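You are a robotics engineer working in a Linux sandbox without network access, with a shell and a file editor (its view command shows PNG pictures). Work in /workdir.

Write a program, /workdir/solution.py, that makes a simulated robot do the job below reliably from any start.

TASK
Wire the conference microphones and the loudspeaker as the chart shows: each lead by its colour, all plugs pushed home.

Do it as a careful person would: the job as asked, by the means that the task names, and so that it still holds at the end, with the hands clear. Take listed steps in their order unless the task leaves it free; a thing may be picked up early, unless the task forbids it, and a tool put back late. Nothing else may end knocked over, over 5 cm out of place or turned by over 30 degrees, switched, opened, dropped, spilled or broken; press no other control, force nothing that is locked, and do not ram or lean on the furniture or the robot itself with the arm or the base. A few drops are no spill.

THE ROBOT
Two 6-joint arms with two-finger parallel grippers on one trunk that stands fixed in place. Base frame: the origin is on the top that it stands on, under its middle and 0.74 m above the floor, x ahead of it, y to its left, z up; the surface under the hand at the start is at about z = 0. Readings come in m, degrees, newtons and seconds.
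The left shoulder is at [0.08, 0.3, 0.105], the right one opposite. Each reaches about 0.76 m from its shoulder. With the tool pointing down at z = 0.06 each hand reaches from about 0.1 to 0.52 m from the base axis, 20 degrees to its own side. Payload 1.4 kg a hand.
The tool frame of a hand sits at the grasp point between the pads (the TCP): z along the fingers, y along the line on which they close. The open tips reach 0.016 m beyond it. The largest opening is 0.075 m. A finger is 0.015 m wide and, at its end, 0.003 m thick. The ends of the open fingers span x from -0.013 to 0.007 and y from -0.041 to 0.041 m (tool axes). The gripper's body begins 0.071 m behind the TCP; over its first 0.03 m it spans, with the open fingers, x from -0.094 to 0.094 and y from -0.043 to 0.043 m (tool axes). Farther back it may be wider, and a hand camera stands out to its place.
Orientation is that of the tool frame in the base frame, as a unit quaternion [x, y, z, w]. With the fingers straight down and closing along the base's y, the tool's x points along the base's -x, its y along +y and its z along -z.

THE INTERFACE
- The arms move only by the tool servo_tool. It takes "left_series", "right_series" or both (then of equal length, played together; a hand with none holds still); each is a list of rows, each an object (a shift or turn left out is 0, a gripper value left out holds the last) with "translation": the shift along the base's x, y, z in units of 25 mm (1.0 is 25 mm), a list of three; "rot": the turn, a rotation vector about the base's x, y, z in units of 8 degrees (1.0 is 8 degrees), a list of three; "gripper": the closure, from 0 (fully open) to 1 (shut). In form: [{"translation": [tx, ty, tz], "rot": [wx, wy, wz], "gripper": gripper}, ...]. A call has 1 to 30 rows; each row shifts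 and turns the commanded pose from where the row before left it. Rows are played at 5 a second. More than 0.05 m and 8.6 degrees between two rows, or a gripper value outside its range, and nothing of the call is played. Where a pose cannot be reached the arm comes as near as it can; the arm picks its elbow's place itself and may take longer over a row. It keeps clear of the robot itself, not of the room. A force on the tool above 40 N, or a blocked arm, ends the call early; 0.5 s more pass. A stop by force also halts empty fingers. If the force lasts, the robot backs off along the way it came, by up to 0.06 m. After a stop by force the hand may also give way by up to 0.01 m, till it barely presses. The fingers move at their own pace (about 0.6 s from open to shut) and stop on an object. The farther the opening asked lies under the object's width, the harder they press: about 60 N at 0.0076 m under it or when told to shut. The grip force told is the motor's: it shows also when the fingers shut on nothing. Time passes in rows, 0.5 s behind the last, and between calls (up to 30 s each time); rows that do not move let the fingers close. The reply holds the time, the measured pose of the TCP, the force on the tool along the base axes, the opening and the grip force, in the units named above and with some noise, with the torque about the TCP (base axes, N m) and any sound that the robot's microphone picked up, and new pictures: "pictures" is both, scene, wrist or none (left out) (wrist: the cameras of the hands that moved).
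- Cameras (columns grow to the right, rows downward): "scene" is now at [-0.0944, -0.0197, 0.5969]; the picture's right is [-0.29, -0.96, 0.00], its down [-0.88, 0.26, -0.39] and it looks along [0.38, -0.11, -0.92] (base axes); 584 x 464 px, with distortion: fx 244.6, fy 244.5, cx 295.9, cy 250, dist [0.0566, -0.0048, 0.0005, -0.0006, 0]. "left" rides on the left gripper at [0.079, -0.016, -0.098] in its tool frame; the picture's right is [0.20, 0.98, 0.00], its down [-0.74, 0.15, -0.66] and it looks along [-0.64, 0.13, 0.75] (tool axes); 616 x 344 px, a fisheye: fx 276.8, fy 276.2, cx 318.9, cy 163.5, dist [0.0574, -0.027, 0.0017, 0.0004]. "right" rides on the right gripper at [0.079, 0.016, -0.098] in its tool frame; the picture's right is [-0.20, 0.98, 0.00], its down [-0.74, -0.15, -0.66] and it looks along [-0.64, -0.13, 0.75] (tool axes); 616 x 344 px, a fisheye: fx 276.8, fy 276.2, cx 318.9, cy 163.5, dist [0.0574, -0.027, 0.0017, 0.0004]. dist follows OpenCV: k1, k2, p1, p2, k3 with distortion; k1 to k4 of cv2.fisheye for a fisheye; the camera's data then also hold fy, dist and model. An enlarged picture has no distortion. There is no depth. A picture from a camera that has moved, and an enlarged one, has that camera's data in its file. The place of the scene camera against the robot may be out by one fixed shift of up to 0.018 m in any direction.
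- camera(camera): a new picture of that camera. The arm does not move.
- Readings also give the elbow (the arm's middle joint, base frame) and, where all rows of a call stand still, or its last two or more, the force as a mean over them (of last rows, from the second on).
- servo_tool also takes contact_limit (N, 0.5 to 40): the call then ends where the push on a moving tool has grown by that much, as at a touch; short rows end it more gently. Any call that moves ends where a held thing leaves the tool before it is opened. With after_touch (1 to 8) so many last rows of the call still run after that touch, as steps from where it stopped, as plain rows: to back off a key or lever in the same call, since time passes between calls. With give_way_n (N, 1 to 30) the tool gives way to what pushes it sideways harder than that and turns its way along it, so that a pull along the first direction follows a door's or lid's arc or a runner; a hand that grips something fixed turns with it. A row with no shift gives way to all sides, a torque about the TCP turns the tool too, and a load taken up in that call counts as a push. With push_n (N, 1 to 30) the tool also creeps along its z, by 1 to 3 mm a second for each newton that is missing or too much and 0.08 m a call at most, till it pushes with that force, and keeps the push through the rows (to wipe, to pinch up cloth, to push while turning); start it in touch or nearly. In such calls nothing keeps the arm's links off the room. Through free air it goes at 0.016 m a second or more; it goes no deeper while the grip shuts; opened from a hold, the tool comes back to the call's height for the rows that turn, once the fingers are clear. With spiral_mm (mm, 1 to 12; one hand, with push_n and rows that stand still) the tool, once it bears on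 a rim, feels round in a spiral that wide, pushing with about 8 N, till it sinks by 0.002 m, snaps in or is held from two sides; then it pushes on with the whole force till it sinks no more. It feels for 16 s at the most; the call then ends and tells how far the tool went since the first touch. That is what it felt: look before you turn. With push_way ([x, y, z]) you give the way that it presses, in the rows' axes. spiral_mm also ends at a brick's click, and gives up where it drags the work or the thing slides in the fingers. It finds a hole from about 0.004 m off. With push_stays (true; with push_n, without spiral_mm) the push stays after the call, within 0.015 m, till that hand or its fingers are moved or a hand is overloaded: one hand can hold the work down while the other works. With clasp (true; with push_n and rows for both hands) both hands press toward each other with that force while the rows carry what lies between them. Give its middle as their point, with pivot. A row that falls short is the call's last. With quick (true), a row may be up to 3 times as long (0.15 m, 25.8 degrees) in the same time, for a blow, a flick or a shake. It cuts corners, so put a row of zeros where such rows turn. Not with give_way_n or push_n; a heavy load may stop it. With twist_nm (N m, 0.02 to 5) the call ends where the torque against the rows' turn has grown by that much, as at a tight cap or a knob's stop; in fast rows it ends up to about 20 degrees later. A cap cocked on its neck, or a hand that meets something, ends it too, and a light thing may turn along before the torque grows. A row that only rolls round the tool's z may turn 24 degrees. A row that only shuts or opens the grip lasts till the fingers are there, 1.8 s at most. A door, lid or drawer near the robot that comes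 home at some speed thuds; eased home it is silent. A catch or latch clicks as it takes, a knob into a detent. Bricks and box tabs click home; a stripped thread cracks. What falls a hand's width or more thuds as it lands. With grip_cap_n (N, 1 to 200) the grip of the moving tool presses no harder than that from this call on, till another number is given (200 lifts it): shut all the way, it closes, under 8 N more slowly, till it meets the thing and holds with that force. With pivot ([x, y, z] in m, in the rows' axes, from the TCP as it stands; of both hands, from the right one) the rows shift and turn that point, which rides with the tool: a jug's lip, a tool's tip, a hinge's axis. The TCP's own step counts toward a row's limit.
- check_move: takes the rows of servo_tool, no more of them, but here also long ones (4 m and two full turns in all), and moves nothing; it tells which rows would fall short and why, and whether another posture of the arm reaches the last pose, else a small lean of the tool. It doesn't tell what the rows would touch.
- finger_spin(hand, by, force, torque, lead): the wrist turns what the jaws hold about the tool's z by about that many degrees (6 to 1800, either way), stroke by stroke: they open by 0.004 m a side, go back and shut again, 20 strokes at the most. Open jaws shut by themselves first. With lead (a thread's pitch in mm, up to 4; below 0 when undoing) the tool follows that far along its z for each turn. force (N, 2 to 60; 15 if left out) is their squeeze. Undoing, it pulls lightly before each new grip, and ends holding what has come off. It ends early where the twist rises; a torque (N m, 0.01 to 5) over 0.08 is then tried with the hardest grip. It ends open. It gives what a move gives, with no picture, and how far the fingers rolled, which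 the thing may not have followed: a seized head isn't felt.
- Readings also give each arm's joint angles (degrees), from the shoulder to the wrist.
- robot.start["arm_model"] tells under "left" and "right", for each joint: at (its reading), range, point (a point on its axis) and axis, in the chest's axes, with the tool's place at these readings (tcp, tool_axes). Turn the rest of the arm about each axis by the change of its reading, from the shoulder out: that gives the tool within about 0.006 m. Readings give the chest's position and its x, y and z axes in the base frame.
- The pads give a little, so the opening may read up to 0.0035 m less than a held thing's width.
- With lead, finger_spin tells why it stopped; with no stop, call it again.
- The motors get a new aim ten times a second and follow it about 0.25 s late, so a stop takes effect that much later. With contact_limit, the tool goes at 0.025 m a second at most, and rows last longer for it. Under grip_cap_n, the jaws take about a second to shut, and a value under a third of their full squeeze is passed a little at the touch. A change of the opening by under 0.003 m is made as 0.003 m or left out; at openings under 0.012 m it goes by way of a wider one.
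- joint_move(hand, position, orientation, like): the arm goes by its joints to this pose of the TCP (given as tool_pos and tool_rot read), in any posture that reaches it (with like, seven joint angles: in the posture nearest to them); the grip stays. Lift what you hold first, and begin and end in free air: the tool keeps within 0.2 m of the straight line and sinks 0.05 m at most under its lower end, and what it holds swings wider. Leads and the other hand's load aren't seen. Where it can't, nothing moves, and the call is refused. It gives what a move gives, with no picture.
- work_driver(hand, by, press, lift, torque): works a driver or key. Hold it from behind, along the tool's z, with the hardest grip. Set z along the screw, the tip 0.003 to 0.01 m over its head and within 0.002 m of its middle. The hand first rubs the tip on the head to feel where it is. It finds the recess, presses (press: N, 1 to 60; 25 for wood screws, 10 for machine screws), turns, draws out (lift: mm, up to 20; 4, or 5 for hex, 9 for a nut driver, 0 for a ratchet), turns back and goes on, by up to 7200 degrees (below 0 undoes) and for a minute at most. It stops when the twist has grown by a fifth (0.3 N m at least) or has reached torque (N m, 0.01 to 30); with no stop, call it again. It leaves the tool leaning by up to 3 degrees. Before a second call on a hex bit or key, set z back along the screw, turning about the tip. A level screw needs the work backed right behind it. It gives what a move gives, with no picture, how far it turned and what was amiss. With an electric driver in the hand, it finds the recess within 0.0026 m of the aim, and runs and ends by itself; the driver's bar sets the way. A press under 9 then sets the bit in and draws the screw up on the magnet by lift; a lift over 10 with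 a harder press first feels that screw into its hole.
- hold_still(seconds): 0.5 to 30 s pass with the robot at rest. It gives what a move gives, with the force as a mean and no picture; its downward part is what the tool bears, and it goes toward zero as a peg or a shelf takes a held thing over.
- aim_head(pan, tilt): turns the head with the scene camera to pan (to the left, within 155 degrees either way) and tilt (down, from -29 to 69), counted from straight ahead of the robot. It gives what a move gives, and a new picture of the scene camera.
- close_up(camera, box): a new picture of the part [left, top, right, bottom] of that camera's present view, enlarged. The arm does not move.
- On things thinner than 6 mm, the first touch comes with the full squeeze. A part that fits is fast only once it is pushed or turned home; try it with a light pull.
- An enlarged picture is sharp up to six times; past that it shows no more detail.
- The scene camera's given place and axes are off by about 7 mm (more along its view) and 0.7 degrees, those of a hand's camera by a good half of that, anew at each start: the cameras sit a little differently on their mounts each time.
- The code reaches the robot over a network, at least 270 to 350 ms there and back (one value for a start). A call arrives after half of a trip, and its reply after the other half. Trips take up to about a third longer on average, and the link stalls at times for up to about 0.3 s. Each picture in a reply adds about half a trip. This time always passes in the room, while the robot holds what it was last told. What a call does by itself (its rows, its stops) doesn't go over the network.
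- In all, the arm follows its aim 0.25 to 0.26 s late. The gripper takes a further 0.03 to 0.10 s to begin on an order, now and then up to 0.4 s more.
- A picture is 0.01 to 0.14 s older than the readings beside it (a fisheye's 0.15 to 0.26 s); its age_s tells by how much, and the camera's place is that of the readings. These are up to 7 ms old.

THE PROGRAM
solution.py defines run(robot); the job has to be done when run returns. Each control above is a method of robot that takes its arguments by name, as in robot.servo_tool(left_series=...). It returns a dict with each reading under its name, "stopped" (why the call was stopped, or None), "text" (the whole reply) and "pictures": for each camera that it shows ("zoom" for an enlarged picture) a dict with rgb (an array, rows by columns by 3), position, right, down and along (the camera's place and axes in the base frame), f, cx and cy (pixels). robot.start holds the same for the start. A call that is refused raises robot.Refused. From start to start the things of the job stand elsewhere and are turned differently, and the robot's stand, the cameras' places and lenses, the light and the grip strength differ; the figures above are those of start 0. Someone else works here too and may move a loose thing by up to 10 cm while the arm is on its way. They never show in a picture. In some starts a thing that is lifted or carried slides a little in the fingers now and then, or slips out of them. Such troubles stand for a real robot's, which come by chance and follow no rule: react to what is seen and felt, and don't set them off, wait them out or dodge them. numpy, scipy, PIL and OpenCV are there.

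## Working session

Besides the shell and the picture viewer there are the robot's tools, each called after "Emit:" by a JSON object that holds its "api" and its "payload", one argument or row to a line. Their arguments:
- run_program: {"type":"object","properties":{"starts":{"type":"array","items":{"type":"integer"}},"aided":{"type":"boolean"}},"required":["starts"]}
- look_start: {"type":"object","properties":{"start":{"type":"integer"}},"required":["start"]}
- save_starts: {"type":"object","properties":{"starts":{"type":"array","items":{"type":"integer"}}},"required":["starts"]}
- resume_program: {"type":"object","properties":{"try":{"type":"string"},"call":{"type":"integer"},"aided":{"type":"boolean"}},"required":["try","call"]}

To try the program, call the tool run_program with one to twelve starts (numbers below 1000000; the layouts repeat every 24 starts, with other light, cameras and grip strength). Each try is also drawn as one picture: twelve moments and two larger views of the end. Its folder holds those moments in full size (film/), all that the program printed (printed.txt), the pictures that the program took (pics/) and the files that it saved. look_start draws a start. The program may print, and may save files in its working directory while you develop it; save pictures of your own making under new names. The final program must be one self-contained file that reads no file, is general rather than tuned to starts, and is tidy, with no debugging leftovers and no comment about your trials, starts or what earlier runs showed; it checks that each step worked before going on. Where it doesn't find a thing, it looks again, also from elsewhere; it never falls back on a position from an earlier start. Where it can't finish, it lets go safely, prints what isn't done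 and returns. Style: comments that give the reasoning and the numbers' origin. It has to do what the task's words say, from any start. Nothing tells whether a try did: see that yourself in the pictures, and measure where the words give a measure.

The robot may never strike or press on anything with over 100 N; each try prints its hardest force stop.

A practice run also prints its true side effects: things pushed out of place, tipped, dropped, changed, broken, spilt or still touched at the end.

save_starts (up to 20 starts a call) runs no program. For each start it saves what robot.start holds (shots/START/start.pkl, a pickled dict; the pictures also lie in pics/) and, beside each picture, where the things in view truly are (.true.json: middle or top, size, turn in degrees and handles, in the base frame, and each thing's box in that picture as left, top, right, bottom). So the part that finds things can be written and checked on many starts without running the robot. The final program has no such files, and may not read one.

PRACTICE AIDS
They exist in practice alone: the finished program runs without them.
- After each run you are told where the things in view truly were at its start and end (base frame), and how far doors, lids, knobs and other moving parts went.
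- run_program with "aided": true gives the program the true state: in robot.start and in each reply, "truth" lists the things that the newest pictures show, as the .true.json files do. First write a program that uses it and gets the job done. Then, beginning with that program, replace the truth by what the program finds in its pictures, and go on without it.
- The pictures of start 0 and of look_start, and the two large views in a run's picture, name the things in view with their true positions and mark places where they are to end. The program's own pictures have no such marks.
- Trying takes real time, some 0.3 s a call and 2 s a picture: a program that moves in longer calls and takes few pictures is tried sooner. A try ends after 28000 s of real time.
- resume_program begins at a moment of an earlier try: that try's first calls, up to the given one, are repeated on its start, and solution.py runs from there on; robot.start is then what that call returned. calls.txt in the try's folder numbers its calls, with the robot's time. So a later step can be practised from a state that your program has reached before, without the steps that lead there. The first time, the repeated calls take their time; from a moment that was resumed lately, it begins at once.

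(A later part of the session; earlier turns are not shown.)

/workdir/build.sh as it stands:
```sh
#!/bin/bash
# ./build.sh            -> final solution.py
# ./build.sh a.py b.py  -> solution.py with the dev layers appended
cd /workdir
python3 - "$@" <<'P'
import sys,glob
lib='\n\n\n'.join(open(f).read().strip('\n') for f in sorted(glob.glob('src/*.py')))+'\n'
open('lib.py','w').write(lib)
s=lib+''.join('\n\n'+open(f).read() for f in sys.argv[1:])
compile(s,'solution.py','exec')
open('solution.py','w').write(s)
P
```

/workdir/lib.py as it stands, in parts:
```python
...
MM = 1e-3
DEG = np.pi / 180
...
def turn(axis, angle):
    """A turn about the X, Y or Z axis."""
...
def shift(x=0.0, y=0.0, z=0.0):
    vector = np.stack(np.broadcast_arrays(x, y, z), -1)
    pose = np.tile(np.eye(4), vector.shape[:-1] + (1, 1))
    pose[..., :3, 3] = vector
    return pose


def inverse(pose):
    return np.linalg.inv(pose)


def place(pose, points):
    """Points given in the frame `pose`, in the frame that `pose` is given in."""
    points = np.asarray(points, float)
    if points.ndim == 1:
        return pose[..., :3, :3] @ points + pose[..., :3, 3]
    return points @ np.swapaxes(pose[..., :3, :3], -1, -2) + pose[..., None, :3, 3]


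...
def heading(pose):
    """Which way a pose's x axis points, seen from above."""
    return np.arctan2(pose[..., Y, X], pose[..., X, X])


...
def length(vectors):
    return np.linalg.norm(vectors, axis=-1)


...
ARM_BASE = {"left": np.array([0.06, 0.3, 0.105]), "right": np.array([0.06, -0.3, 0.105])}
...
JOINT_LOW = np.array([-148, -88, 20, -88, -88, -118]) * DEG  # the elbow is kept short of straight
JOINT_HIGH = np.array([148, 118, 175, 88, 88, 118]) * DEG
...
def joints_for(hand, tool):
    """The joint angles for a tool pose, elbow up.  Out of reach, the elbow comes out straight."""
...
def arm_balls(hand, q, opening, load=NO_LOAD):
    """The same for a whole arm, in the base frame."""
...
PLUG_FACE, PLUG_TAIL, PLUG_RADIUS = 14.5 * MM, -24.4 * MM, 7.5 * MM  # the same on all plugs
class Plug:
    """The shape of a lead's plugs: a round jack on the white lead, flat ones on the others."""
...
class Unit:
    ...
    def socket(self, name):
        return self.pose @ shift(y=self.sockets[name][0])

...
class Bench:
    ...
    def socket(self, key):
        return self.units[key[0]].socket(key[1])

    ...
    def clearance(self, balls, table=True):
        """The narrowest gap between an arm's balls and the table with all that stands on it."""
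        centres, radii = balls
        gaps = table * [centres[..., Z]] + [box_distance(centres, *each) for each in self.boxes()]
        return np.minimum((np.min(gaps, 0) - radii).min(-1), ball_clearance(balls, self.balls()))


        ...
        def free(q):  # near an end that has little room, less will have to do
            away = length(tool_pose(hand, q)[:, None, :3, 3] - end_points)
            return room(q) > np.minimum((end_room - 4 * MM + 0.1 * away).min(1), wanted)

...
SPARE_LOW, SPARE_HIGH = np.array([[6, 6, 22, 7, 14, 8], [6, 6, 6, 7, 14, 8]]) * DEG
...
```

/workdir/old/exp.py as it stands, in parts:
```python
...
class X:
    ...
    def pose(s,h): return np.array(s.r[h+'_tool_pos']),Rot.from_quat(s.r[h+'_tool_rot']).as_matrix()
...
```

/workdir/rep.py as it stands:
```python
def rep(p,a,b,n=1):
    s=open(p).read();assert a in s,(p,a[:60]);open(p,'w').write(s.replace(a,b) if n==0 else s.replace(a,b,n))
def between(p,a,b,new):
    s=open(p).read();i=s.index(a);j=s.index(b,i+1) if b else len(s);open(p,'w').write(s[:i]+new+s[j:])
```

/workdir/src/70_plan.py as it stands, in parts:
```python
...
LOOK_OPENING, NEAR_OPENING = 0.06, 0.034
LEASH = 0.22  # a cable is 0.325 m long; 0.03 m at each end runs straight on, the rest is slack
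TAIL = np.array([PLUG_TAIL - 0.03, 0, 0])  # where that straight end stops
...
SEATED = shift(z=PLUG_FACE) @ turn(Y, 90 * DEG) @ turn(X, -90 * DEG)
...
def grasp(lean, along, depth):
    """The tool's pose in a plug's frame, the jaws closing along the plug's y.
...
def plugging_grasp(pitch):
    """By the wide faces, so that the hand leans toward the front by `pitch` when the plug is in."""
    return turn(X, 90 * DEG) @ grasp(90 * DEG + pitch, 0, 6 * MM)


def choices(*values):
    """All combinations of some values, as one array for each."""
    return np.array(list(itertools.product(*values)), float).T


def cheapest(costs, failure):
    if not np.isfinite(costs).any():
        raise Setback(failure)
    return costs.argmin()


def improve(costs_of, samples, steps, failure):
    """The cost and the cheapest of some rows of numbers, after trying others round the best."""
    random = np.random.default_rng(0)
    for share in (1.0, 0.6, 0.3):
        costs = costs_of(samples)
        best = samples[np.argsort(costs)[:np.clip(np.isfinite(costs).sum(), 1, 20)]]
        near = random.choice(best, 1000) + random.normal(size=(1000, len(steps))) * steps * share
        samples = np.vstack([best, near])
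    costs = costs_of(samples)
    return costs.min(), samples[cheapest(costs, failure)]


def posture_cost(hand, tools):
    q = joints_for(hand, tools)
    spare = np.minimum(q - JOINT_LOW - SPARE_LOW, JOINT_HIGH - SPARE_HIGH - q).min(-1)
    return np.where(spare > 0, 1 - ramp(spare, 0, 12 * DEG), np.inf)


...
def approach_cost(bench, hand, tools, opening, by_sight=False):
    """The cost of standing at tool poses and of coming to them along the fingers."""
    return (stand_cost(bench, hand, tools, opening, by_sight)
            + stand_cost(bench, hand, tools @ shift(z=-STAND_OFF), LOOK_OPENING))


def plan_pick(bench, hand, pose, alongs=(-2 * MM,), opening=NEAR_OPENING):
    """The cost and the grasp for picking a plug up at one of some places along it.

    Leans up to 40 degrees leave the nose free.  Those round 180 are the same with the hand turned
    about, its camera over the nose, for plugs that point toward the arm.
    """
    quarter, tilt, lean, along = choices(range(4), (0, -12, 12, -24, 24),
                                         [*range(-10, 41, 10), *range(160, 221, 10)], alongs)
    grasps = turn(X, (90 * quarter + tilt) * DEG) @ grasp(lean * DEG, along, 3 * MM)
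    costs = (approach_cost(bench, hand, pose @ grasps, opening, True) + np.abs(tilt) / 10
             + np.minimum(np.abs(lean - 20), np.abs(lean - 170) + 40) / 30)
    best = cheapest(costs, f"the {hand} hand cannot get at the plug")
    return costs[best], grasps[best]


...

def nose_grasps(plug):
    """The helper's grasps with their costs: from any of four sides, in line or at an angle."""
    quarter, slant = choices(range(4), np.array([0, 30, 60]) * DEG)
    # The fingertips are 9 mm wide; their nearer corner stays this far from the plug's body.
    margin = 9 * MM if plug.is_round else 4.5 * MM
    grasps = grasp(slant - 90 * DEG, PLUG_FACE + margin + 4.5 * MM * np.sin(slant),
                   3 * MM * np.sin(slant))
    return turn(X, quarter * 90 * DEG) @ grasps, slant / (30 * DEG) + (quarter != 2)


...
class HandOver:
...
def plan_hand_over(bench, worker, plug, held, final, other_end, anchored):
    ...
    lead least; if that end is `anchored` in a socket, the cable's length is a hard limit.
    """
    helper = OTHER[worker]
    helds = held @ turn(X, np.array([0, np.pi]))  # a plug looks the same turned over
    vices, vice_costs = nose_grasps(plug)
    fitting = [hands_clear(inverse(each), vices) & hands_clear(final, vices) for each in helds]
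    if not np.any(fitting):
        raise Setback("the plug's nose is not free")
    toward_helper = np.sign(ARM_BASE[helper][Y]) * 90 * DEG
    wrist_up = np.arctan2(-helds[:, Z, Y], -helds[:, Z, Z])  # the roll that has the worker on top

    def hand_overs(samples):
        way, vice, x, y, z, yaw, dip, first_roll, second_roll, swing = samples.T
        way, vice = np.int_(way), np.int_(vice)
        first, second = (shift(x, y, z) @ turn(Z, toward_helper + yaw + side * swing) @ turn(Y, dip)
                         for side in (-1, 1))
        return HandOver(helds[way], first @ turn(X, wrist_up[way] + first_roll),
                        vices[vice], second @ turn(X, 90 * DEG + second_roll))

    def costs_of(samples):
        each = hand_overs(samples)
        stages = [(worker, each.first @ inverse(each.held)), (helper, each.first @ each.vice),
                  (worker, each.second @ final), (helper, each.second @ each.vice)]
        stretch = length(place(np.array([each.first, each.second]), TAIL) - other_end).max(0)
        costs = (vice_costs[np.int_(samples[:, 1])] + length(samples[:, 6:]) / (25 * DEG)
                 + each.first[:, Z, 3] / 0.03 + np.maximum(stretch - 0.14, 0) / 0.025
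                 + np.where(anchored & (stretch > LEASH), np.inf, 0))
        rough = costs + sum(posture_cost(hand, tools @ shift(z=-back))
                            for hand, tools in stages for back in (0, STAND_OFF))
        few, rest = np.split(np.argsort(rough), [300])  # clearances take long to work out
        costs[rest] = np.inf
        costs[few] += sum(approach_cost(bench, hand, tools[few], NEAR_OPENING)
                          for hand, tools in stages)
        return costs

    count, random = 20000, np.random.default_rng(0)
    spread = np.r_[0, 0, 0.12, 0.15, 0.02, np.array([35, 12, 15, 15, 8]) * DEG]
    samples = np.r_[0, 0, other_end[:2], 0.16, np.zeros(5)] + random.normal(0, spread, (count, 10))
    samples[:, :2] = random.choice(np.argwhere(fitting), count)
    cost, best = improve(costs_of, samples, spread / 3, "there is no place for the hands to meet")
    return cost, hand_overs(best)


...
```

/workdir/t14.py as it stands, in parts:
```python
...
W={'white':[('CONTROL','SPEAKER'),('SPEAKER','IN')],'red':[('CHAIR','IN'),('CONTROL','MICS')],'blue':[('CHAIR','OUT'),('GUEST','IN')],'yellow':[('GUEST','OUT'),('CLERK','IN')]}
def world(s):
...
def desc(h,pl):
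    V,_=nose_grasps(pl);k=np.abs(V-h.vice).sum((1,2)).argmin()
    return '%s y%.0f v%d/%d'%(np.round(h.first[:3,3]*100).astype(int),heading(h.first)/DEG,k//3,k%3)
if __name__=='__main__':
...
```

```bash
cd /workdir && cat dev.py fits.py refit.py big.py truthlib.py; ls runs; ls runs/022_start3
```

```text
import json,numpy as np,cv2,glob
def load(f):
    f=f[:-4] if f.endswith('.png') else f
    p=json.load(open(f+'.json'));p={k:(np.array(v) if isinstance(v,list) else v) for k,v in p.items()}
    p['rgb']=cv2.imread(f+'.png')[:,:,::-1].copy();return p
def proj(p,P):
    d=np.asarray(P)-p['position'];z=d@p['along']
    return np.stack([p['cx']+p['f']*(d@p['right'])/z,p['cy']+p['f']*(d@p['down'])/z],-1)
def rect(p,x0,x1,y0,y1,z,res):
    X,Y=np.meshgrid(np.arange(x1,x0,-res),np.arange(y1,y0,-res),indexing='ij')
    uv=proj(p,np.stack([X,Y,0*X+z],-1)).astype(np.float32)
    return cv2.remap(p['rgb'],uv[...,0],uv[...,1],cv2.INTER_CUBIC)
def save(f,im): cv2.imwrite(f,im[:,:,::-1] if im.ndim==3 else im)
def last(k=1): return sorted(glob.glob('/workdir/runs/*'))[-k]
def plot(series,w=420,h=260,title='',dots=False):
    """series: list of (x,y)"""
    im=np.full((h,w,3),255,np.uint8);X=np.concatenate([np.ravel(s[0]) for s in series]);Y=np.concatenate([np.ravel(s[1]) for s in series])
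    x0,x1,y0,y1=X.min(),X.max()+1e-9,Y.min(),Y.max()+1e-9
    C=[(200,0,0),(0,0,220),(0,150,0),(200,130,0),(150,0,150),(0,150,150)]
    for k,(x,y) in enumerate(series):
        P=np.stack([40+(np.array(x)-x0)/(x1-x0)*(w-50),h-20-(np.array(y)-y0)/(y1-y0)*(h-35)],1).astype(np.int32)
        if not dots: cv2.polylines(im,[P],False,C[k%6],1,cv2.LINE_AA)
        for p in P: cv2.circle(im,tuple(map(int,p)),1,C[k%6],-1)
    for t,p in ((f'{y1:.3g}',(0,20)),(f'{y0:.3g}',(0,h-20)),(f'{x0:.3g}',(35,h-5)),(f'{x1:.3g}',(w-45,h-5)),(title,(w//2-30,12))): cv2.putText(im,t,p,0,.4,(0,0,0))
    return im
import pickle,os
def readlog(d):
    out=[]
    with open(d+'/log.pkl','rb') as f:
        while True:
            try: out.append(pickle.load(f))
            except EOFError: break
    zs=sorted(glob.glob(d+'/pics/*_zoom.png'),key=lambda f:int(os.path.basename(f).split('_')[0]))
    es=[e for e in out if e['name']=='close_up']
    for e,z in zip(es,zs[len(zs)-len(es):] if len(zs)>=len(es) else zs): e['file']=z
    return out
def toolof(e,h):
    from scipy.spatial.transform import Rotation
    T=np.eye(4);T[:3,3]=e['r'][h+'_tool_pos'];T[:3,:3]=Rotation.from_quat(e['r'][h+'_tool_rot']).as_matrix();return T
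def tile(ims,cols,out=None,scale=1):
    ims=[np.clip(i if i.ndim==3 else np.dstack([i]*3),0,255).astype(np.uint8) for i in ims]
    if scale!=1: ims=[cv2.resize(i,None,fx=scale,fy=scale,interpolation=cv2.INTER_AREA if scale<1 else cv2.INTER_CUBIC) for i in ims]
    h=max(i.shape[0] for i in ims)+2;w=max(i.shape[1] for i in ims)+2
    W=np.zeros((h*((len(ims)+cols-1)//cols),w*cols,3),np.uint8)
    for k,i in enumerate(ims): W[k//cols*h:k//cols*h+i.shape[0],k%cols*w:k%cols*w+i.shape[1]]=i
    if out: save(out,W)
    return W
np.set_printoptions(precision=1,suppress=True,linewidth=200)
def drawfit(im,view,shape,pose,col=(0,255,0),k=1,off=(0,0)):
    import lib
    P,n,_=shape.outline(view,pose)
    for p in (view.pixels(lib.place(pose,P))-off+.5)*k-.5:
        x,y=int(round(p[0])),int(round(p[1]))
        if 0<=x<im.shape[1] and 0<=y<im.shape[0]: im[y,x]=col
def cropfit(view,shape,pose,half=.035,size=300,text='',gain=1.3,more=()):
    c=view.pixels(pose[:3,3]);h=half*view.scale(pose[:3,3]);k=size/(2*h);off=c-h
    im=cv2.warpAffine(view.rgb,np.array([[k,0,(-off[0]+.5)*k-.5],[0,k,(-off[1]+.5)*k-.5]]),(size,size),flags=cv2.INTER_CUBIC)
    im=np.clip(im*gain,0,255).astype(np.uint8)
    if shape is not None: drawfit(im,view,shape,pose,k=k,off=off)
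    for sh,p,col in more: drawfit(im,view,sh,p,col,k=k,off=off)
    cv2.putText(im,text,(2,12),0,.4,(255,255,255));return im
def locates(run):
    import lib
    d=glob.glob('/workdir/runs/'+run+'*')[0];f=None;out=[]
    for e in readlog(d):
        if e['name']=='close_up': f=e
        if e['name']=='locate' and 'file' in f:
            e['file']=f['file'];e['camera']=f['k']['camera'];e['call']=f;e['run']=d;out.append(e)
    return out
def viewof(e):
    import lib
    p=load(e['file']);return lib.View(p,e['cam']@np.linalg.inv(lib.View(p).pose))
def shapeof(e):
    import lib
    return lib.Plug(e['shape']) if e['shape'].islower() else lib.make_units()[e['shape']]
U6=np.repeat([1e-3,np.pi/180],3)
import sys
from dev import *
d=glob.glob('/workdir/runs/'+sys.argv[1]+'*')[0];a,b=(int(sys.argv[2]),int(sys.argv[3])) if len(sys.argv)>2 else (0,1e9)
F=sorted(glob.glob(d+'/fit_*.jpg'),key=lambda f:[int(x) for x in os.path.basename(f)[4:-4].split('_')])
F=[f for f in F if a<=int(os.path.basename(f).split('_')[1])<=b]
sc=float(sys.argv[4]) if len(sys.argv)>4 else 1
tile([cv2.imread(f)[:,:,::-1] for f in F],min(len(F),int(5/sc)),'/workdir/v/a.png',sc)
import sys
from dev import *
from lib import *
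a,b=(int(sys.argv[2]),int(sys.argv[3])) if len(sys.argv)>2 else (0,1e9)
ims=[]
for e in locates(sys.argv[1]):
    if e['camera']=='scene' or not a<=e['n']<=b: continue
    v=viewof(e);s=shapeof(e);f=locate(v,s,e['guesses'],e['doubt'],e['reach'],e['covers'])
    print(e['n'],e['by'],'%.2f -> %.2f'%(e['support'],f.support),to_vector(inverse(e['guesses'][0])@f.pose)/U6)
    ims.append(cropfit(v,s,f.pose,.04,300,'%d %.2f'%(e['n'],f.support)))
tile(ims,min(5,len(ims)),'v/a.png')
import sys
from dev import *
from lib import *
ns=[int(x) for x in sys.argv[2].split(',')]
half=float(sys.argv[3])*1e-3 if len(sys.argv)>3 else .024
size=int(sys.argv[4]) if len(sys.argv)>4 else 600
ims=[]
for e in locates(sys.argv[1]):
    if e['n'] in ns and e['camera']!='scene':
        v=viewof(e);s=shapeof(e);print(e['n'],v.size,v.focus,v.scale(e['pose'][:3,3])*1e-3,place(v.from_base,e['pose'][:3,3])*1e3)
        ims.append(cropfit(v,s,e['pose'],half,size,'%d %.2f'%(e['n'],e['support']),gain=1.7))
tile(ims,min(1500//size,len(ims)),'v/a.png')
import json,numpy as np
def things(s):
    seen={}
    for c in ['scene','left','right']:
        for t in json.load(open(f'/workdir/shots/{s%24}/pics/000_{c}.true.json'))['things']:
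            seen[(t['name'],tuple(t['centre']))]=t
    return list(seen.values())
002_start1
005_start1
006_start1
007_start1
008_start1
009_start1
009_start2
010_start1
011_start20
012_start0
012_start11
012_start15
012_start17
012_start22
012_start23
012_start3
012_start7
013_start14
013_start22
013_start23
013_start8
014_start3
015_start3
016_start3
017_start3
018_start3
019_start3
020_start3
021_start3
022_start3
calls.txt
film
film.png
log.pkl
pics
printed.txt
solution.py
```

View /workdir/start0/pics/000_scene.png

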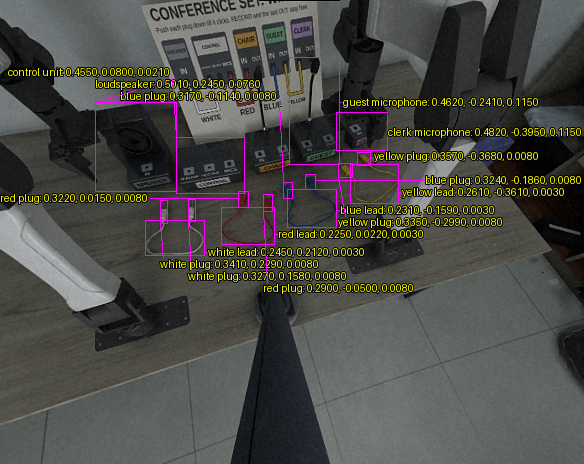

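View /workdir/runs/021_start3/film.png

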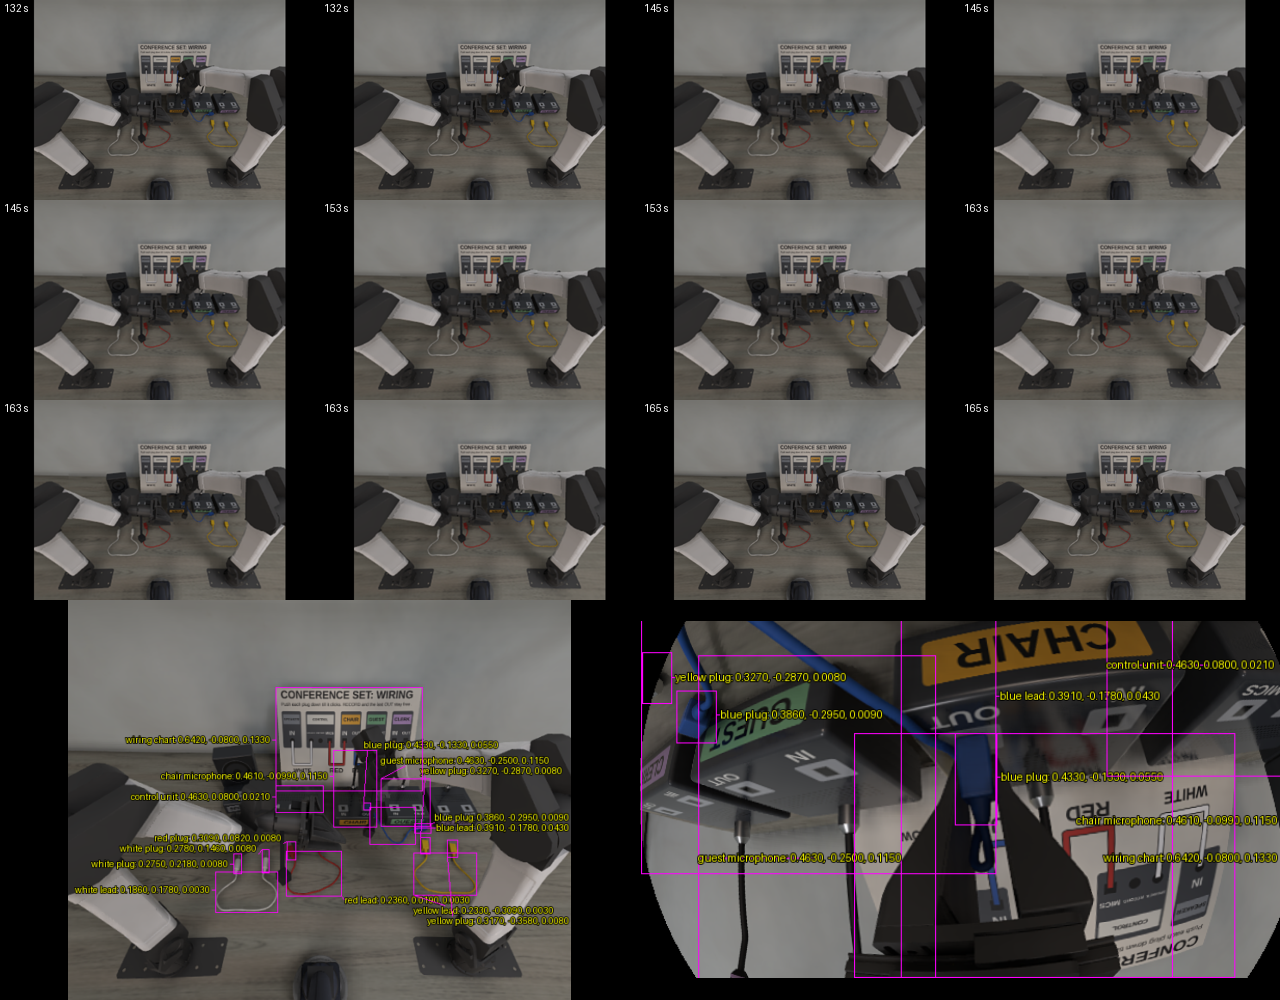

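```bash
cd /workdir && python3 - <<'P'
from t14 import *
for s in (20,23,0):
    b,PL=world(s)
    print(s,{n:(np.round(u.pose[:2,3],3).tolist(),round(heading(u.pose)/DEG)) for n,u in b.units.items()})
    print({c:[(np.round(p[:2,3],3).tolist(),round(heading(p)/DEG)) for p in P] for c,P in PL.items()})
P
python3 t14.py 20 23
```

```text
20 {'SPEAKER': ([0.687, 0.297], -47), 'CONTROL': ([0.541, 0.209], -45), 'CHAIR': ([0.414, 0.083], -45), 'GUEST': ([0.308, -0.022], -45), 'CLERK': ([0.252, -0.161], -45)}
{'white': [([0.546, 0.396], -55), ([0.487, 0.356], -55)], 'red': [([0.477, 0.298], -42), ([0.429, 0.245], -42)], 'blue': [([0.31, 0.196], -68), ([0.243, 0.169], -68)], 'yellow': [([0.281, 0.06], -49), ([0.227, 0.013], -49)]}
23 {'SPEAKER': ([0.679, 0.322], -44), 'CONTROL': ([0.541, 0.209], -45), 'CHAIR': ([0.416, 0.084], -45), 'GUEST': ([0.307, -0.019], -42), 'CLERK': ([0.219, -0.133], -54)}
{'white': [([0.537, 0.366], -75), ([0.467, 0.348], -75)], 'red': [([0.422, 0.269], -41), ([0.375, 0.215], -41)], 'blue': [([0.291, 0.096], -41), ([0.243, 0.042], -41)], 'yellow': [([0.183, 0.014], -23), ([0.154, -0.052], -23)]}
0 {'SPEAKER': ([0.472, 0.245], 0), 'CONTROL': ([0.426, 0.081], -3), 'CHAIR': ([0.43, -0.093], 2), 'GUEST': ([0.433, -0.242], 2), 'CLERK': ([0.454, -0.4], 10)}
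{'white': [([0.341, 0.229], -12), ([0.327, 0.158], -12)], 'red': [([0.322, 0.015], -26), ([0.29, -0.05], -26)], 'blue': [([0.317, -0.114], 5), ([0.324, -0.186], 5)], 'yellow': [([0.335, -0.299], 18), ([0.357, -0.368], 18)]}
20 w 0 l ands to meet | r TROL SPEAKER
20 w 1 l t SPEAKER IN | r t SPEAKER IN
20 r 0 l ands to meet | r  at CHAIR IN
20 r 1 l ands to meet | r CONTROL MICS
20 b 0 l ands to meet | r at CHAIR OUT
20 b 1 l 4.2(42) 0.0 7.3 [25  7 14] y-121 v0/0 | r  at GUEST IN
20 y 0 l 4.2(42) 0.0 8.0 [20 -2 16] y-130 v1/0 | r at GUEST OUT
20 y 1 l 4.2(42) 0.0 8.2 [22  1 17] y-128 v1/0 | r  at CLERK IN
23 w 0 l ands to meet | r TROL SPEAKER
23 w 1 l t SPEAKER IN | r t SPEAKER IN
23 r 0 l ands to meet | r  at CHAIR IN
23 r 1 l ands to meet | r CONTROL MICS
23 b 0 l 4.2(42) 0.0 7.3 [20  7 12] y-111 v1/0 | r at CHAIR OUT
23 b 1 l 4.2(42) 0.0 8.3 [25  8 15] y-118 v0/0 | r  at GUEST IN
23 y 0 l ands to meet | r at GUEST OUT
23 y 1 l ands to meet | r  at CLERK IN
0.27855706214904785
```

```bash
cd /workdir && cat rep.py && python3 - <<'P'
from rep import *
f='src/70_plan.py'
s=open(f).read()
a=s.index('def plan_pick(');b=s.index('def nose_grasps(')
s=s[:a]+'''def pick_costs(bench, hand, pose, leans, alongs, opening=NEAR_OPENING):
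    """Grasps on a lying plug at some leans and places along it, their leans, and their costs."""
    quarter, tilt, lean, along = choices(range(4), (0, -12, 12, -24, 24), leans, alongs)
    grasps = turn(X, (90 * quarter + tilt) * DEG) @ grasp(lean * DEG, along, 3 * MM)
    return grasps, lean, approach_cost(bench, hand, pose @ grasps, opening, True) + abs(tilt) / 10


def plan_pick(bench, hand, pose, alongs=(-2 * MM,), opening=NEAR_OPENING):
    """The cost and the grasp for picking a plug up from above.

    Leans up to 40 degrees leave the nose free.  Those round 180 are the same with the hand turned
    about, its camera over the nose, for plugs that point toward the arm.
    """
    grasps, lean, costs = pick_costs(bench, hand, pose,
                                     [*range(-10, 41, 10), *range(160, 221, 10)], alongs, opening)
    costs += np.minimum(np.abs(lean - 20), np.abs(lean - 170) + 40) / 30
    best = cheapest(costs, f"the {hand} hand cannot get at the plug")
    return costs[best], grasps[best]


def plan_direct_pick(bench, hand, pose):
    """The same for a round plug that is to go in as it was picked up.

    The hand is then as flat as the table lets it be: the fingers' slanting edges need 47 degrees.
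    """
    grasps, _, costs = pick_costs(bench, hand, pose, [90 + 52], [0])
    best = cheapest(costs, f"the {hand} hand cannot get behind the plug")
    return costs[best], grasps[best]


def plugging_costs(bench, hand, plug, key, grasps):
    """The ways round that a plug may sit in a socket, and their costs (rows) for some grasps."""
    seats = SEATED @ turn(X, np.arange(0, 360, 10 if plug.is_round else 180) * DEG)
    local = seats[:, None] @ grasps
    aside = np.abs(np.arctan2(local[..., Y, Z], local[..., X, Z])).ravel()
    tools = bench.socket(key) @ local.reshape(-1, 4, 4)
    above = shift(z=plug.tip - PLUG_FACE + 0.01) @ tools
    costs = (approach_cost(bench, hand, above, 2 * PLUG_RADIUS, True) + posture_cost(hand, tools)
             + np.where(aside < 55 * DEG, aside / (20 * DEG), np.inf))  # it steers by the label
    return seats, costs.reshape(len(seats), -1)


def plan_seat(bench, hand, plug, key, grasp):
    """The cost of plugging in with a grasp, and the plug's pose then in the socket's frame."""
    seats, costs = plugging_costs(bench, hand, plug, key, grasp)
    return costs.min(), seats[cheapest(costs, f"the {hand} hand cannot get at {' '.join(key)}")]


def plan_plugging(bench, hand, plug, key):
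    """The cost and the best grasp for plugging into a socket.

    The more the hand leans, the further it is from the goosenecks and the loudspeaker's tower, but
    the flatter is its camera's view of the socket.
    """
    pitches = np.arange(33, 52, 3)
    grasps = plugging_grasp(pitches * DEG)
    costs = plugging_costs(bench, hand, plug, key, grasps)[1].min(0) + pitches / 10
    best = cheapest(costs, f"the {hand} hand cannot get at {' '.join(key)}")
    return costs[best], grasps[best]


'''+s[b:]
open(f,'w').write(s)
rep(f,'''    toward_helper = np.sign(ARM_BASE[helper][Y]) * 90 * DEG
''','')
rep(f,'''        first, second = (shift(x, y, z) @ turn(Z, toward_helper + yaw + side * swing) @ turn(Y, dip)
                         for side in (-1, 1))
''','''        # Halfway between straight across and straight at the helper's base suits both arms.
        yaw = yaw + np.arctan2(ARM_BASE[helper][Y] - y, (ARM_BASE[helper][X] - x) / 2)
        first, second = (shift(x, y, z) @ turn(Z, yaw + side * swing) @ turn(Y, dip)
                         for side in (-1, 1))
''')
rep(f,'''    samples = np.r_[0, 0, other_end[:2], 0.16, np.zeros(5)] + random.normal(0, spread, (count, 10))
''','''    middle = (other_end[:2] + BETWEEN_ARMS) / 2
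    samples = random.normal(np.r_[0, 0, middle, 0.15, np.zeros(5)], spread, (count, 10))
''')
rep(f,"spread = np.r_[0, 0, 0.12, 0.15, 0.02, np.array([35, 12, 15, 15, 8]) * DEG]","spread = np.r_[0, 0, 0.08, 0.1, 0.02, np.array([25, 12, 15, 15, 8]) * DEG]")
rep(f,'''LEASH = 0.22''','''BETWEEN_ARMS = np.array([0.25, 0.0])  # where both hands reach best
LEASH = 0.22''')
s=open('t14.py').read()
s=s.replace('''                try:
                    c1,fin''','''                try:
                    if c=='white':
                        c2,g=plan_direct_pick(b,h,P[i]);c1,seat=plan_seat(b,h,pl,key,g);out.append('%s direct %.1f %.1f'%(h[0],c2,c1));continue
                    c1,fin''')
open('t14.py','w').write(s)
P
./build.sh && python3 t14.py 20 23 0 3
```

```text
def rep(p,a,b,n=1):
    s=open(p).read();assert a in s,(p,a[:60]);open(p,'w').write(s.replace(a,b) if n==0 else s.replace(a,b,n))
def between(p,a,b,new):
    s=open(p).read();i=s.index(a);j=s.index(b,i+1) if b else len(s);open(p,'w').write(s[:i]+new+s[j:])
20 w 0 l direct 0.2 0.0 | r ind the plug
20 w 1 l direct 0.1 1.3 | r ind the plug
20 r 0 l ands to meet | r  at CHAIR IN
20 r 1 l 3.3(33) 0.0 9.1 [27  7 13] y-128 v0/0 | r CONTROL MICS
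20 b 0 l 4.2(42) 0.0 6.1 [20  9 11] y-102 v1/0 | r at CHAIR OUT
20 b 1 l 4.2(42) 0.0 7.0 [25  5 14] y-114 v1/0 | r  at GUEST IN
20 y 0 l 4.2(42) 0.0 6.2 [22  7 11] y-116 v2/0 | r at GUEST OUT
20 y 1 l 4.2(42) 0.0 6.9 [24  4 13] y-111 v1/0 | r  at CLERK IN
23 w 0 l direct 0.5 0.0 | r ind the plug
23 w 1 l ind the plug | r ind the plug
23 r 0 l 4.2(42) 0.0 11.2 [23 11 12] y-116 v0/0 | r  at CHAIR IN
23 r 1 l 3.3(33) 0.0 9.9 [28  9 16] y-127 v1/0 | r CONTROL MICS
23 b 0 l 4.2(42) 0.0 5.8 [21 10 11] y-108 v2/0 | r at CHAIR OUT
23 b 1 l 4.2(42) 0.0 7.9 [24  7 13] y-124 v0/0 | r  at GUEST IN
23 y 0 l 4.2(42) 0.3 8.4 [21 -5 13] y-138 v1/0 | r at GUEST OUT
23 y 1 l 4.2(42) 1.1 8.4 [19 -3 14] y-129 v1/0 | r  at CLERK IN
0 w 0 l ind the plug | r ind the plug
0 w 1 l ind the plug | r ind the plug
0 r 0 l 4.2(42) 0.0 5.0 [30  6 12] y-96 v2/0 | r 4.2(42) 0.0 5.5 [28 -3 11] y103 v1/0
0 r 1 l 3.3(33) 0.0 6.7 [35  1 14] y-108 v1/0 | r 3.3(33) 0.1 6.8 [30 -9 13] y89 v0/0
0 b 0 l 5.1(51) 0.3 6.5 [ 30 -12  12] y-121 v1/0 | r 4.2(42) 0.0 5.1 [28 -6 13] y109 v2/0
0 b 1 l  at GUEST IN | r 4.2(42) 0.0 5.9 [ 31 -12  12] y91 v1/0
0 y 0 l at GUEST OUT | r 4.2(42) 0.0 7.3 [ 30 -14  11] y101 v2/0
0 y 1 l  at CLERK IN | r 4.2(42) 0.0 5.6 [ 33 -12  13] y101 v2/0
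3 w 0 l ind the plug | r direct 1.7 0.5
3 w 1 l ind the plug | r ind the plug
3 r 0 l 4.2(42) 0.0 5.5 [26  9 12] y-100 v2/0 | r 4.2(42) 0.0 5.9 [33  4 12] y111 v1/0
3 r 1 l 3.3(33) 0.0 6.4 [36  1 14] y-105 v2/0 | r 3.3(33) 0.0 6.4 [34 -6 14] y100 v1/0
3 b 0 l 5.1(51) 0.0 6.0 [ 29 -10  11] y-123 v1/0 | r 4.2(42) 0.0 5.2 [33 -7 14] y100 v2/0
3 b 1 l  at GUEST IN | r 4.2(42) 0.0 5.2 [30 -7 14] y97 v2/0
3 y 0 l at GUEST OUT | r 4.2(42) 0.0 7.7 [ 25 -13  11] y95 v2/0
3 y 1 l  at CLERK IN | r 4.2(42) 0.0 5.3 [ 32 -15  13] y94 v2/0
0.75516676902771
```

```bash
cd /workdir && python3 - <<'P'
from rep import *
f='src/70_plan.py'
between(f,'def improve(','def posture_cost(','''def improve(costs_of, samples, steps, failure):
    """The cost and the cheapest of some rows of numbers, after trying others round the best."""
    random = np.random.default_rng(0)
    costs = costs_of(samples, np.inf)
    cheapest(costs, failure)
    for share in np.geomspace(1, 0.3, 8):
        best = np.argsort(costs)[:min(np.isfinite(costs).sum(), 20)]
        near = random.normal(random.choice(samples[best], 600), steps * share)
        samples = np.vstack([samples[best], near])
        costs = np.r_[costs[best], costs_of(near, costs[best].max())]
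    return costs.min(), samples[costs.argmin()]


''')
between(f,'    def costs_of(samples):','    count, random = 20000','''    def costs_of(samples, limit):
        each = hand_overs(samples)
        stages = [(helper, each.first @ each.vice), (helper, each.second @ each.vice),
                  (worker, each.second @ final), (worker, each.first @ inverse(each.held))]
        stretch = length(place(np.array([each.first, each.second]), TAIL) - other_end).max(0)
        costs = (vice_costs[np.int_(samples[:, 1])] + length(samples[:, 6:]) / (25 * DEG)
                 + each.first[:, Z, 3] / 0.03 + np.maximum(stretch - 0.14, 0) / 0.025
                 + np.where(anchored & (stretch > LEASH), np.inf, 0))
        for hand, tools in stages:  # reach first, as clearances take long to work out
            fine = costs < limit
            costs[fine] += np.where(posture_cost(hand, tools[fine]) < 1, 0, np.inf)
        for hand, tools in stages:
            fine = costs < limit
            costs[fine] += approach_cost(bench, hand, tools[fine], NEAR_OPENING)
        return costs

''')
rep(f,'''    middle = (other_end[:2] + BETWEEN_ARMS) / 2
    samples = random.normal(np.r_[0, 0, middle, 0.15''','''    samples = random.normal(np.r_[0, 0, BETWEEN_ARMS, 0.15''')
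rep(f,"np.array([25, 12, 15, 15, 8])","np.array([25, 15, 20, 20, 8])")
rep(f,"count, random = 20000","count, random = 8000")
rep(f,"slant / (30 * DEG) + (quarter != 2)","slant / (30 * DEG) + 1.5 * (quarter != 2)")
s=open('t14.py').read()
s=s.replace("if c=='white':","if c=='white' and s in(20,):")
s=s.replace("return '%s y%.0f v%d/%d'%(","return '%s y%.0f d%.0f v%d/%d'%(").replace("heading(h.first)/DEG,","heading(h.first)/DEG,-np.arcsin(h.first[2,0])/DEG,")
open('t14.py','w').write(s)
P
./build.sh && time python3 t14.py 20 23 0
```

```text
20 w 0 l direct 0.2 0.0 | r ind the plug
20 w 1 l direct 0.1 1.3 | r ind the plug
20 r 0 l 4.2(42) 0.0 12.7 [22 10 12] y-107 d-15 v2/0 | r  at CHAIR IN
20 r 1 l 3.3(33) 0.0 10.5 [24  5 14] y-124 d-13 v2/0 | r CONTROL MICS
20 b 0 l 4.2(42) 0.0 6.3 [19  7 13] y-106 d-21 v2/0 | r at CHAIR OUT
20 b 1 l 4.2(42) 0.0 7.1 [23  3 14] y-123 d-21 v2/0 | r  at GUEST IN
20 y 0 l 4.2(42) 0.0 6.4 [19 -2 12] y-123 d-20 v2/0 | r at GUEST OUT
20 y 1 l 4.2(42) 0.0 6.4 [18 -3 13] y-131 d-19 v2/0 | r  at CLERK IN
23 w 0 l ands to meet | r TROL SPEAKER
23 w 1 l  at the plug | r t SPEAKER IN
23 r 0 l ands to meet | r  at CHAIR IN
23 r 1 l ands to meet | r CONTROL MICS
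23 b 0 l ands to meet | r at CHAIR OUT
23 b 1 l ands to meet | r  at GUEST IN
23 y 0 l ands to meet | r at GUEST OUT
23 y 1 l ands to meet | r  at CLERK IN
0 w 0 l 3.3(33) 0.0 6.7 [31 10 13] y-90 d-7 v0/0 | r  at the plug
0 w 1 l 4.0(33) 0.0 6.7 [34  9 14] y-95 d-6 v1/0 | r t SPEAKER IN
0 r 0 l 4.2(42) 0.0 6.0 [31  5 11] y-100 d-15 v0/0 | r 4.2(42) 0.0 4.5 [30 -4 11] y111 d-15 v2/0
0 r 1 l 3.3(33) 0.0 6.9 [36  0 14] y-109 d-5 v1/0 | r 3.3(33) 0.1 5.3 [34 -8 13] y108 d-5 v2/0
0 b 0 l 5.1(51) 0.3 6.7 [ 31 -13  12] y-116 d-22 v0/0 | r 4.2(42) 0.0 4.4 [ 27 -10  11] y95 d-14 v2/0
0 b 1 l  at GUEST IN | r 4.2(42) 0.0 4.5 [ 31 -10  11] y100 d-14 v2/0
0 y 0 l at GUEST OUT | r 4.2(42) 0.0 5.4 [ 32 -21  11] y98 d-15 v2/0
0 y 1 l  at CLERK IN | r 4.2(42) 0.0 4.6 [ 32 -16  11] y95 d-15 v2/0
1.3359375
real	0m45.588s
user	0m44.090s
sys	0m0.552s
```

```bash
cd /workdir && cat > t15.py <<'P'
from t14 import *
b,PL=world(23);pl=Plug('blue');w='left';h='right'
c1,fin=plan_plugging(b,w,pl,W['blue'][0]);c2,g=plan_pick(b,w,PL['blue'][0])
V,_=nose_grasps(pl)
for pos in ((.25,.05,.14),(.3,.15,.14),(.35,.18,.16),(.2,.1,.14)):
  for yaw in (-90,-110,-130):
    F=shift(*pos)@turn(Z,yaw*DEG)@turn(Y,-10*DEG);o=[]
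    for hh,T in ((w,F@g),(h,F@V[6]),(w,F@turn(X,90*DEG)@fin),(h,F@turn(X,-90*DEG)@V[6]),(h,F@turn(X,90*DEG)@V[6])):
        Q=joints_for(hh,T@shift(z=np.array([0,-.06])));sp=np.minimum(Q-JOINT_LOW-SPARE_LOW,JOINT_HIGH-SPARE_HIGH-Q).min(0)
        o.append('j%d %4.0f cl %3.0f'%(sp.argmin()+1,sp.min()/DEG,b.clearance(arm_balls(hh,Q,.04)).min()*1e3))
    print(pos,yaw,' | '.join(o))
P
python3 t15.py
```

```text
(0.25, 0.05, 0.14) -90 j4    9 cl  45 | j5   13 cl -31 | j6  -17 cl  45 | j5    8 cl -38 | j6    5 cl -11
(0.25, 0.05, 0.14) -110 j4   -2 cl  45 | j3    9 cl  13 | j4    3 cl  45 | j3    3 cl -15 | j3   -2 cl -15
(0.25, 0.05, 0.14) -130 j4  -15 cl  45 | j3   10 cl  38 | j4  -19 cl  45 | j3   -2 cl  14 | j3    5 cl  28
(0.3, 0.15, 0.14) -90 j4   -4 cl  45 | j5   25 cl -13 | j4   -4 cl  45 | j5   19 cl -39 | j6   10 cl -10
(0.3, 0.15, 0.14) -110 j4  -15 cl  45 | j3   26 cl  17 | j4  -20 cl  45 | j3   22 cl  -7 | j3   16 cl   6
(0.3, 0.15, 0.14) -130 j4  -27 cl  45 | j3   27 cl  45 | j4  -36 cl  45 | j3   17 cl  45 | j3   24 cl  45
(0.35, 0.18, 0.16) -90 j4  -13 cl  45 | j5   24 cl -17 | j4  -13 cl  45 | j5   19 cl -50 | j6    9 cl -13
(0.35, 0.18, 0.16) -110 j4  -27 cl  45 | j3   40 cl  28 | j4  -33 cl  45 | j6   24 cl -12 | j6   18 cl -17
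(0.35, 0.18, 0.16) -130 j4  -41 cl  45 | j3   39 cl  45 | j4  -58 cl  45 | j6   19 cl  38 | j6   24 cl  21
(0.2, 0.1, 0.14) -90 j4    4 cl  45 | j3   16 cl   7 | j6   -0 cl  45 | j3   15 cl -25 | j3    3 cl  33
(0.2, 0.1, 0.14) -110 j4   -5 cl  45 | j3   11 cl  38 | j4   -9 cl  45 | j3    2 cl  12 | j3    3 cl  33
(0.2, 0.1, 0.14) -130 j4  -15 cl  45 | j3   17 cl  13 | j4  -20 cl  45 | j3    4 cl -37 | j3   16 cl -20
```

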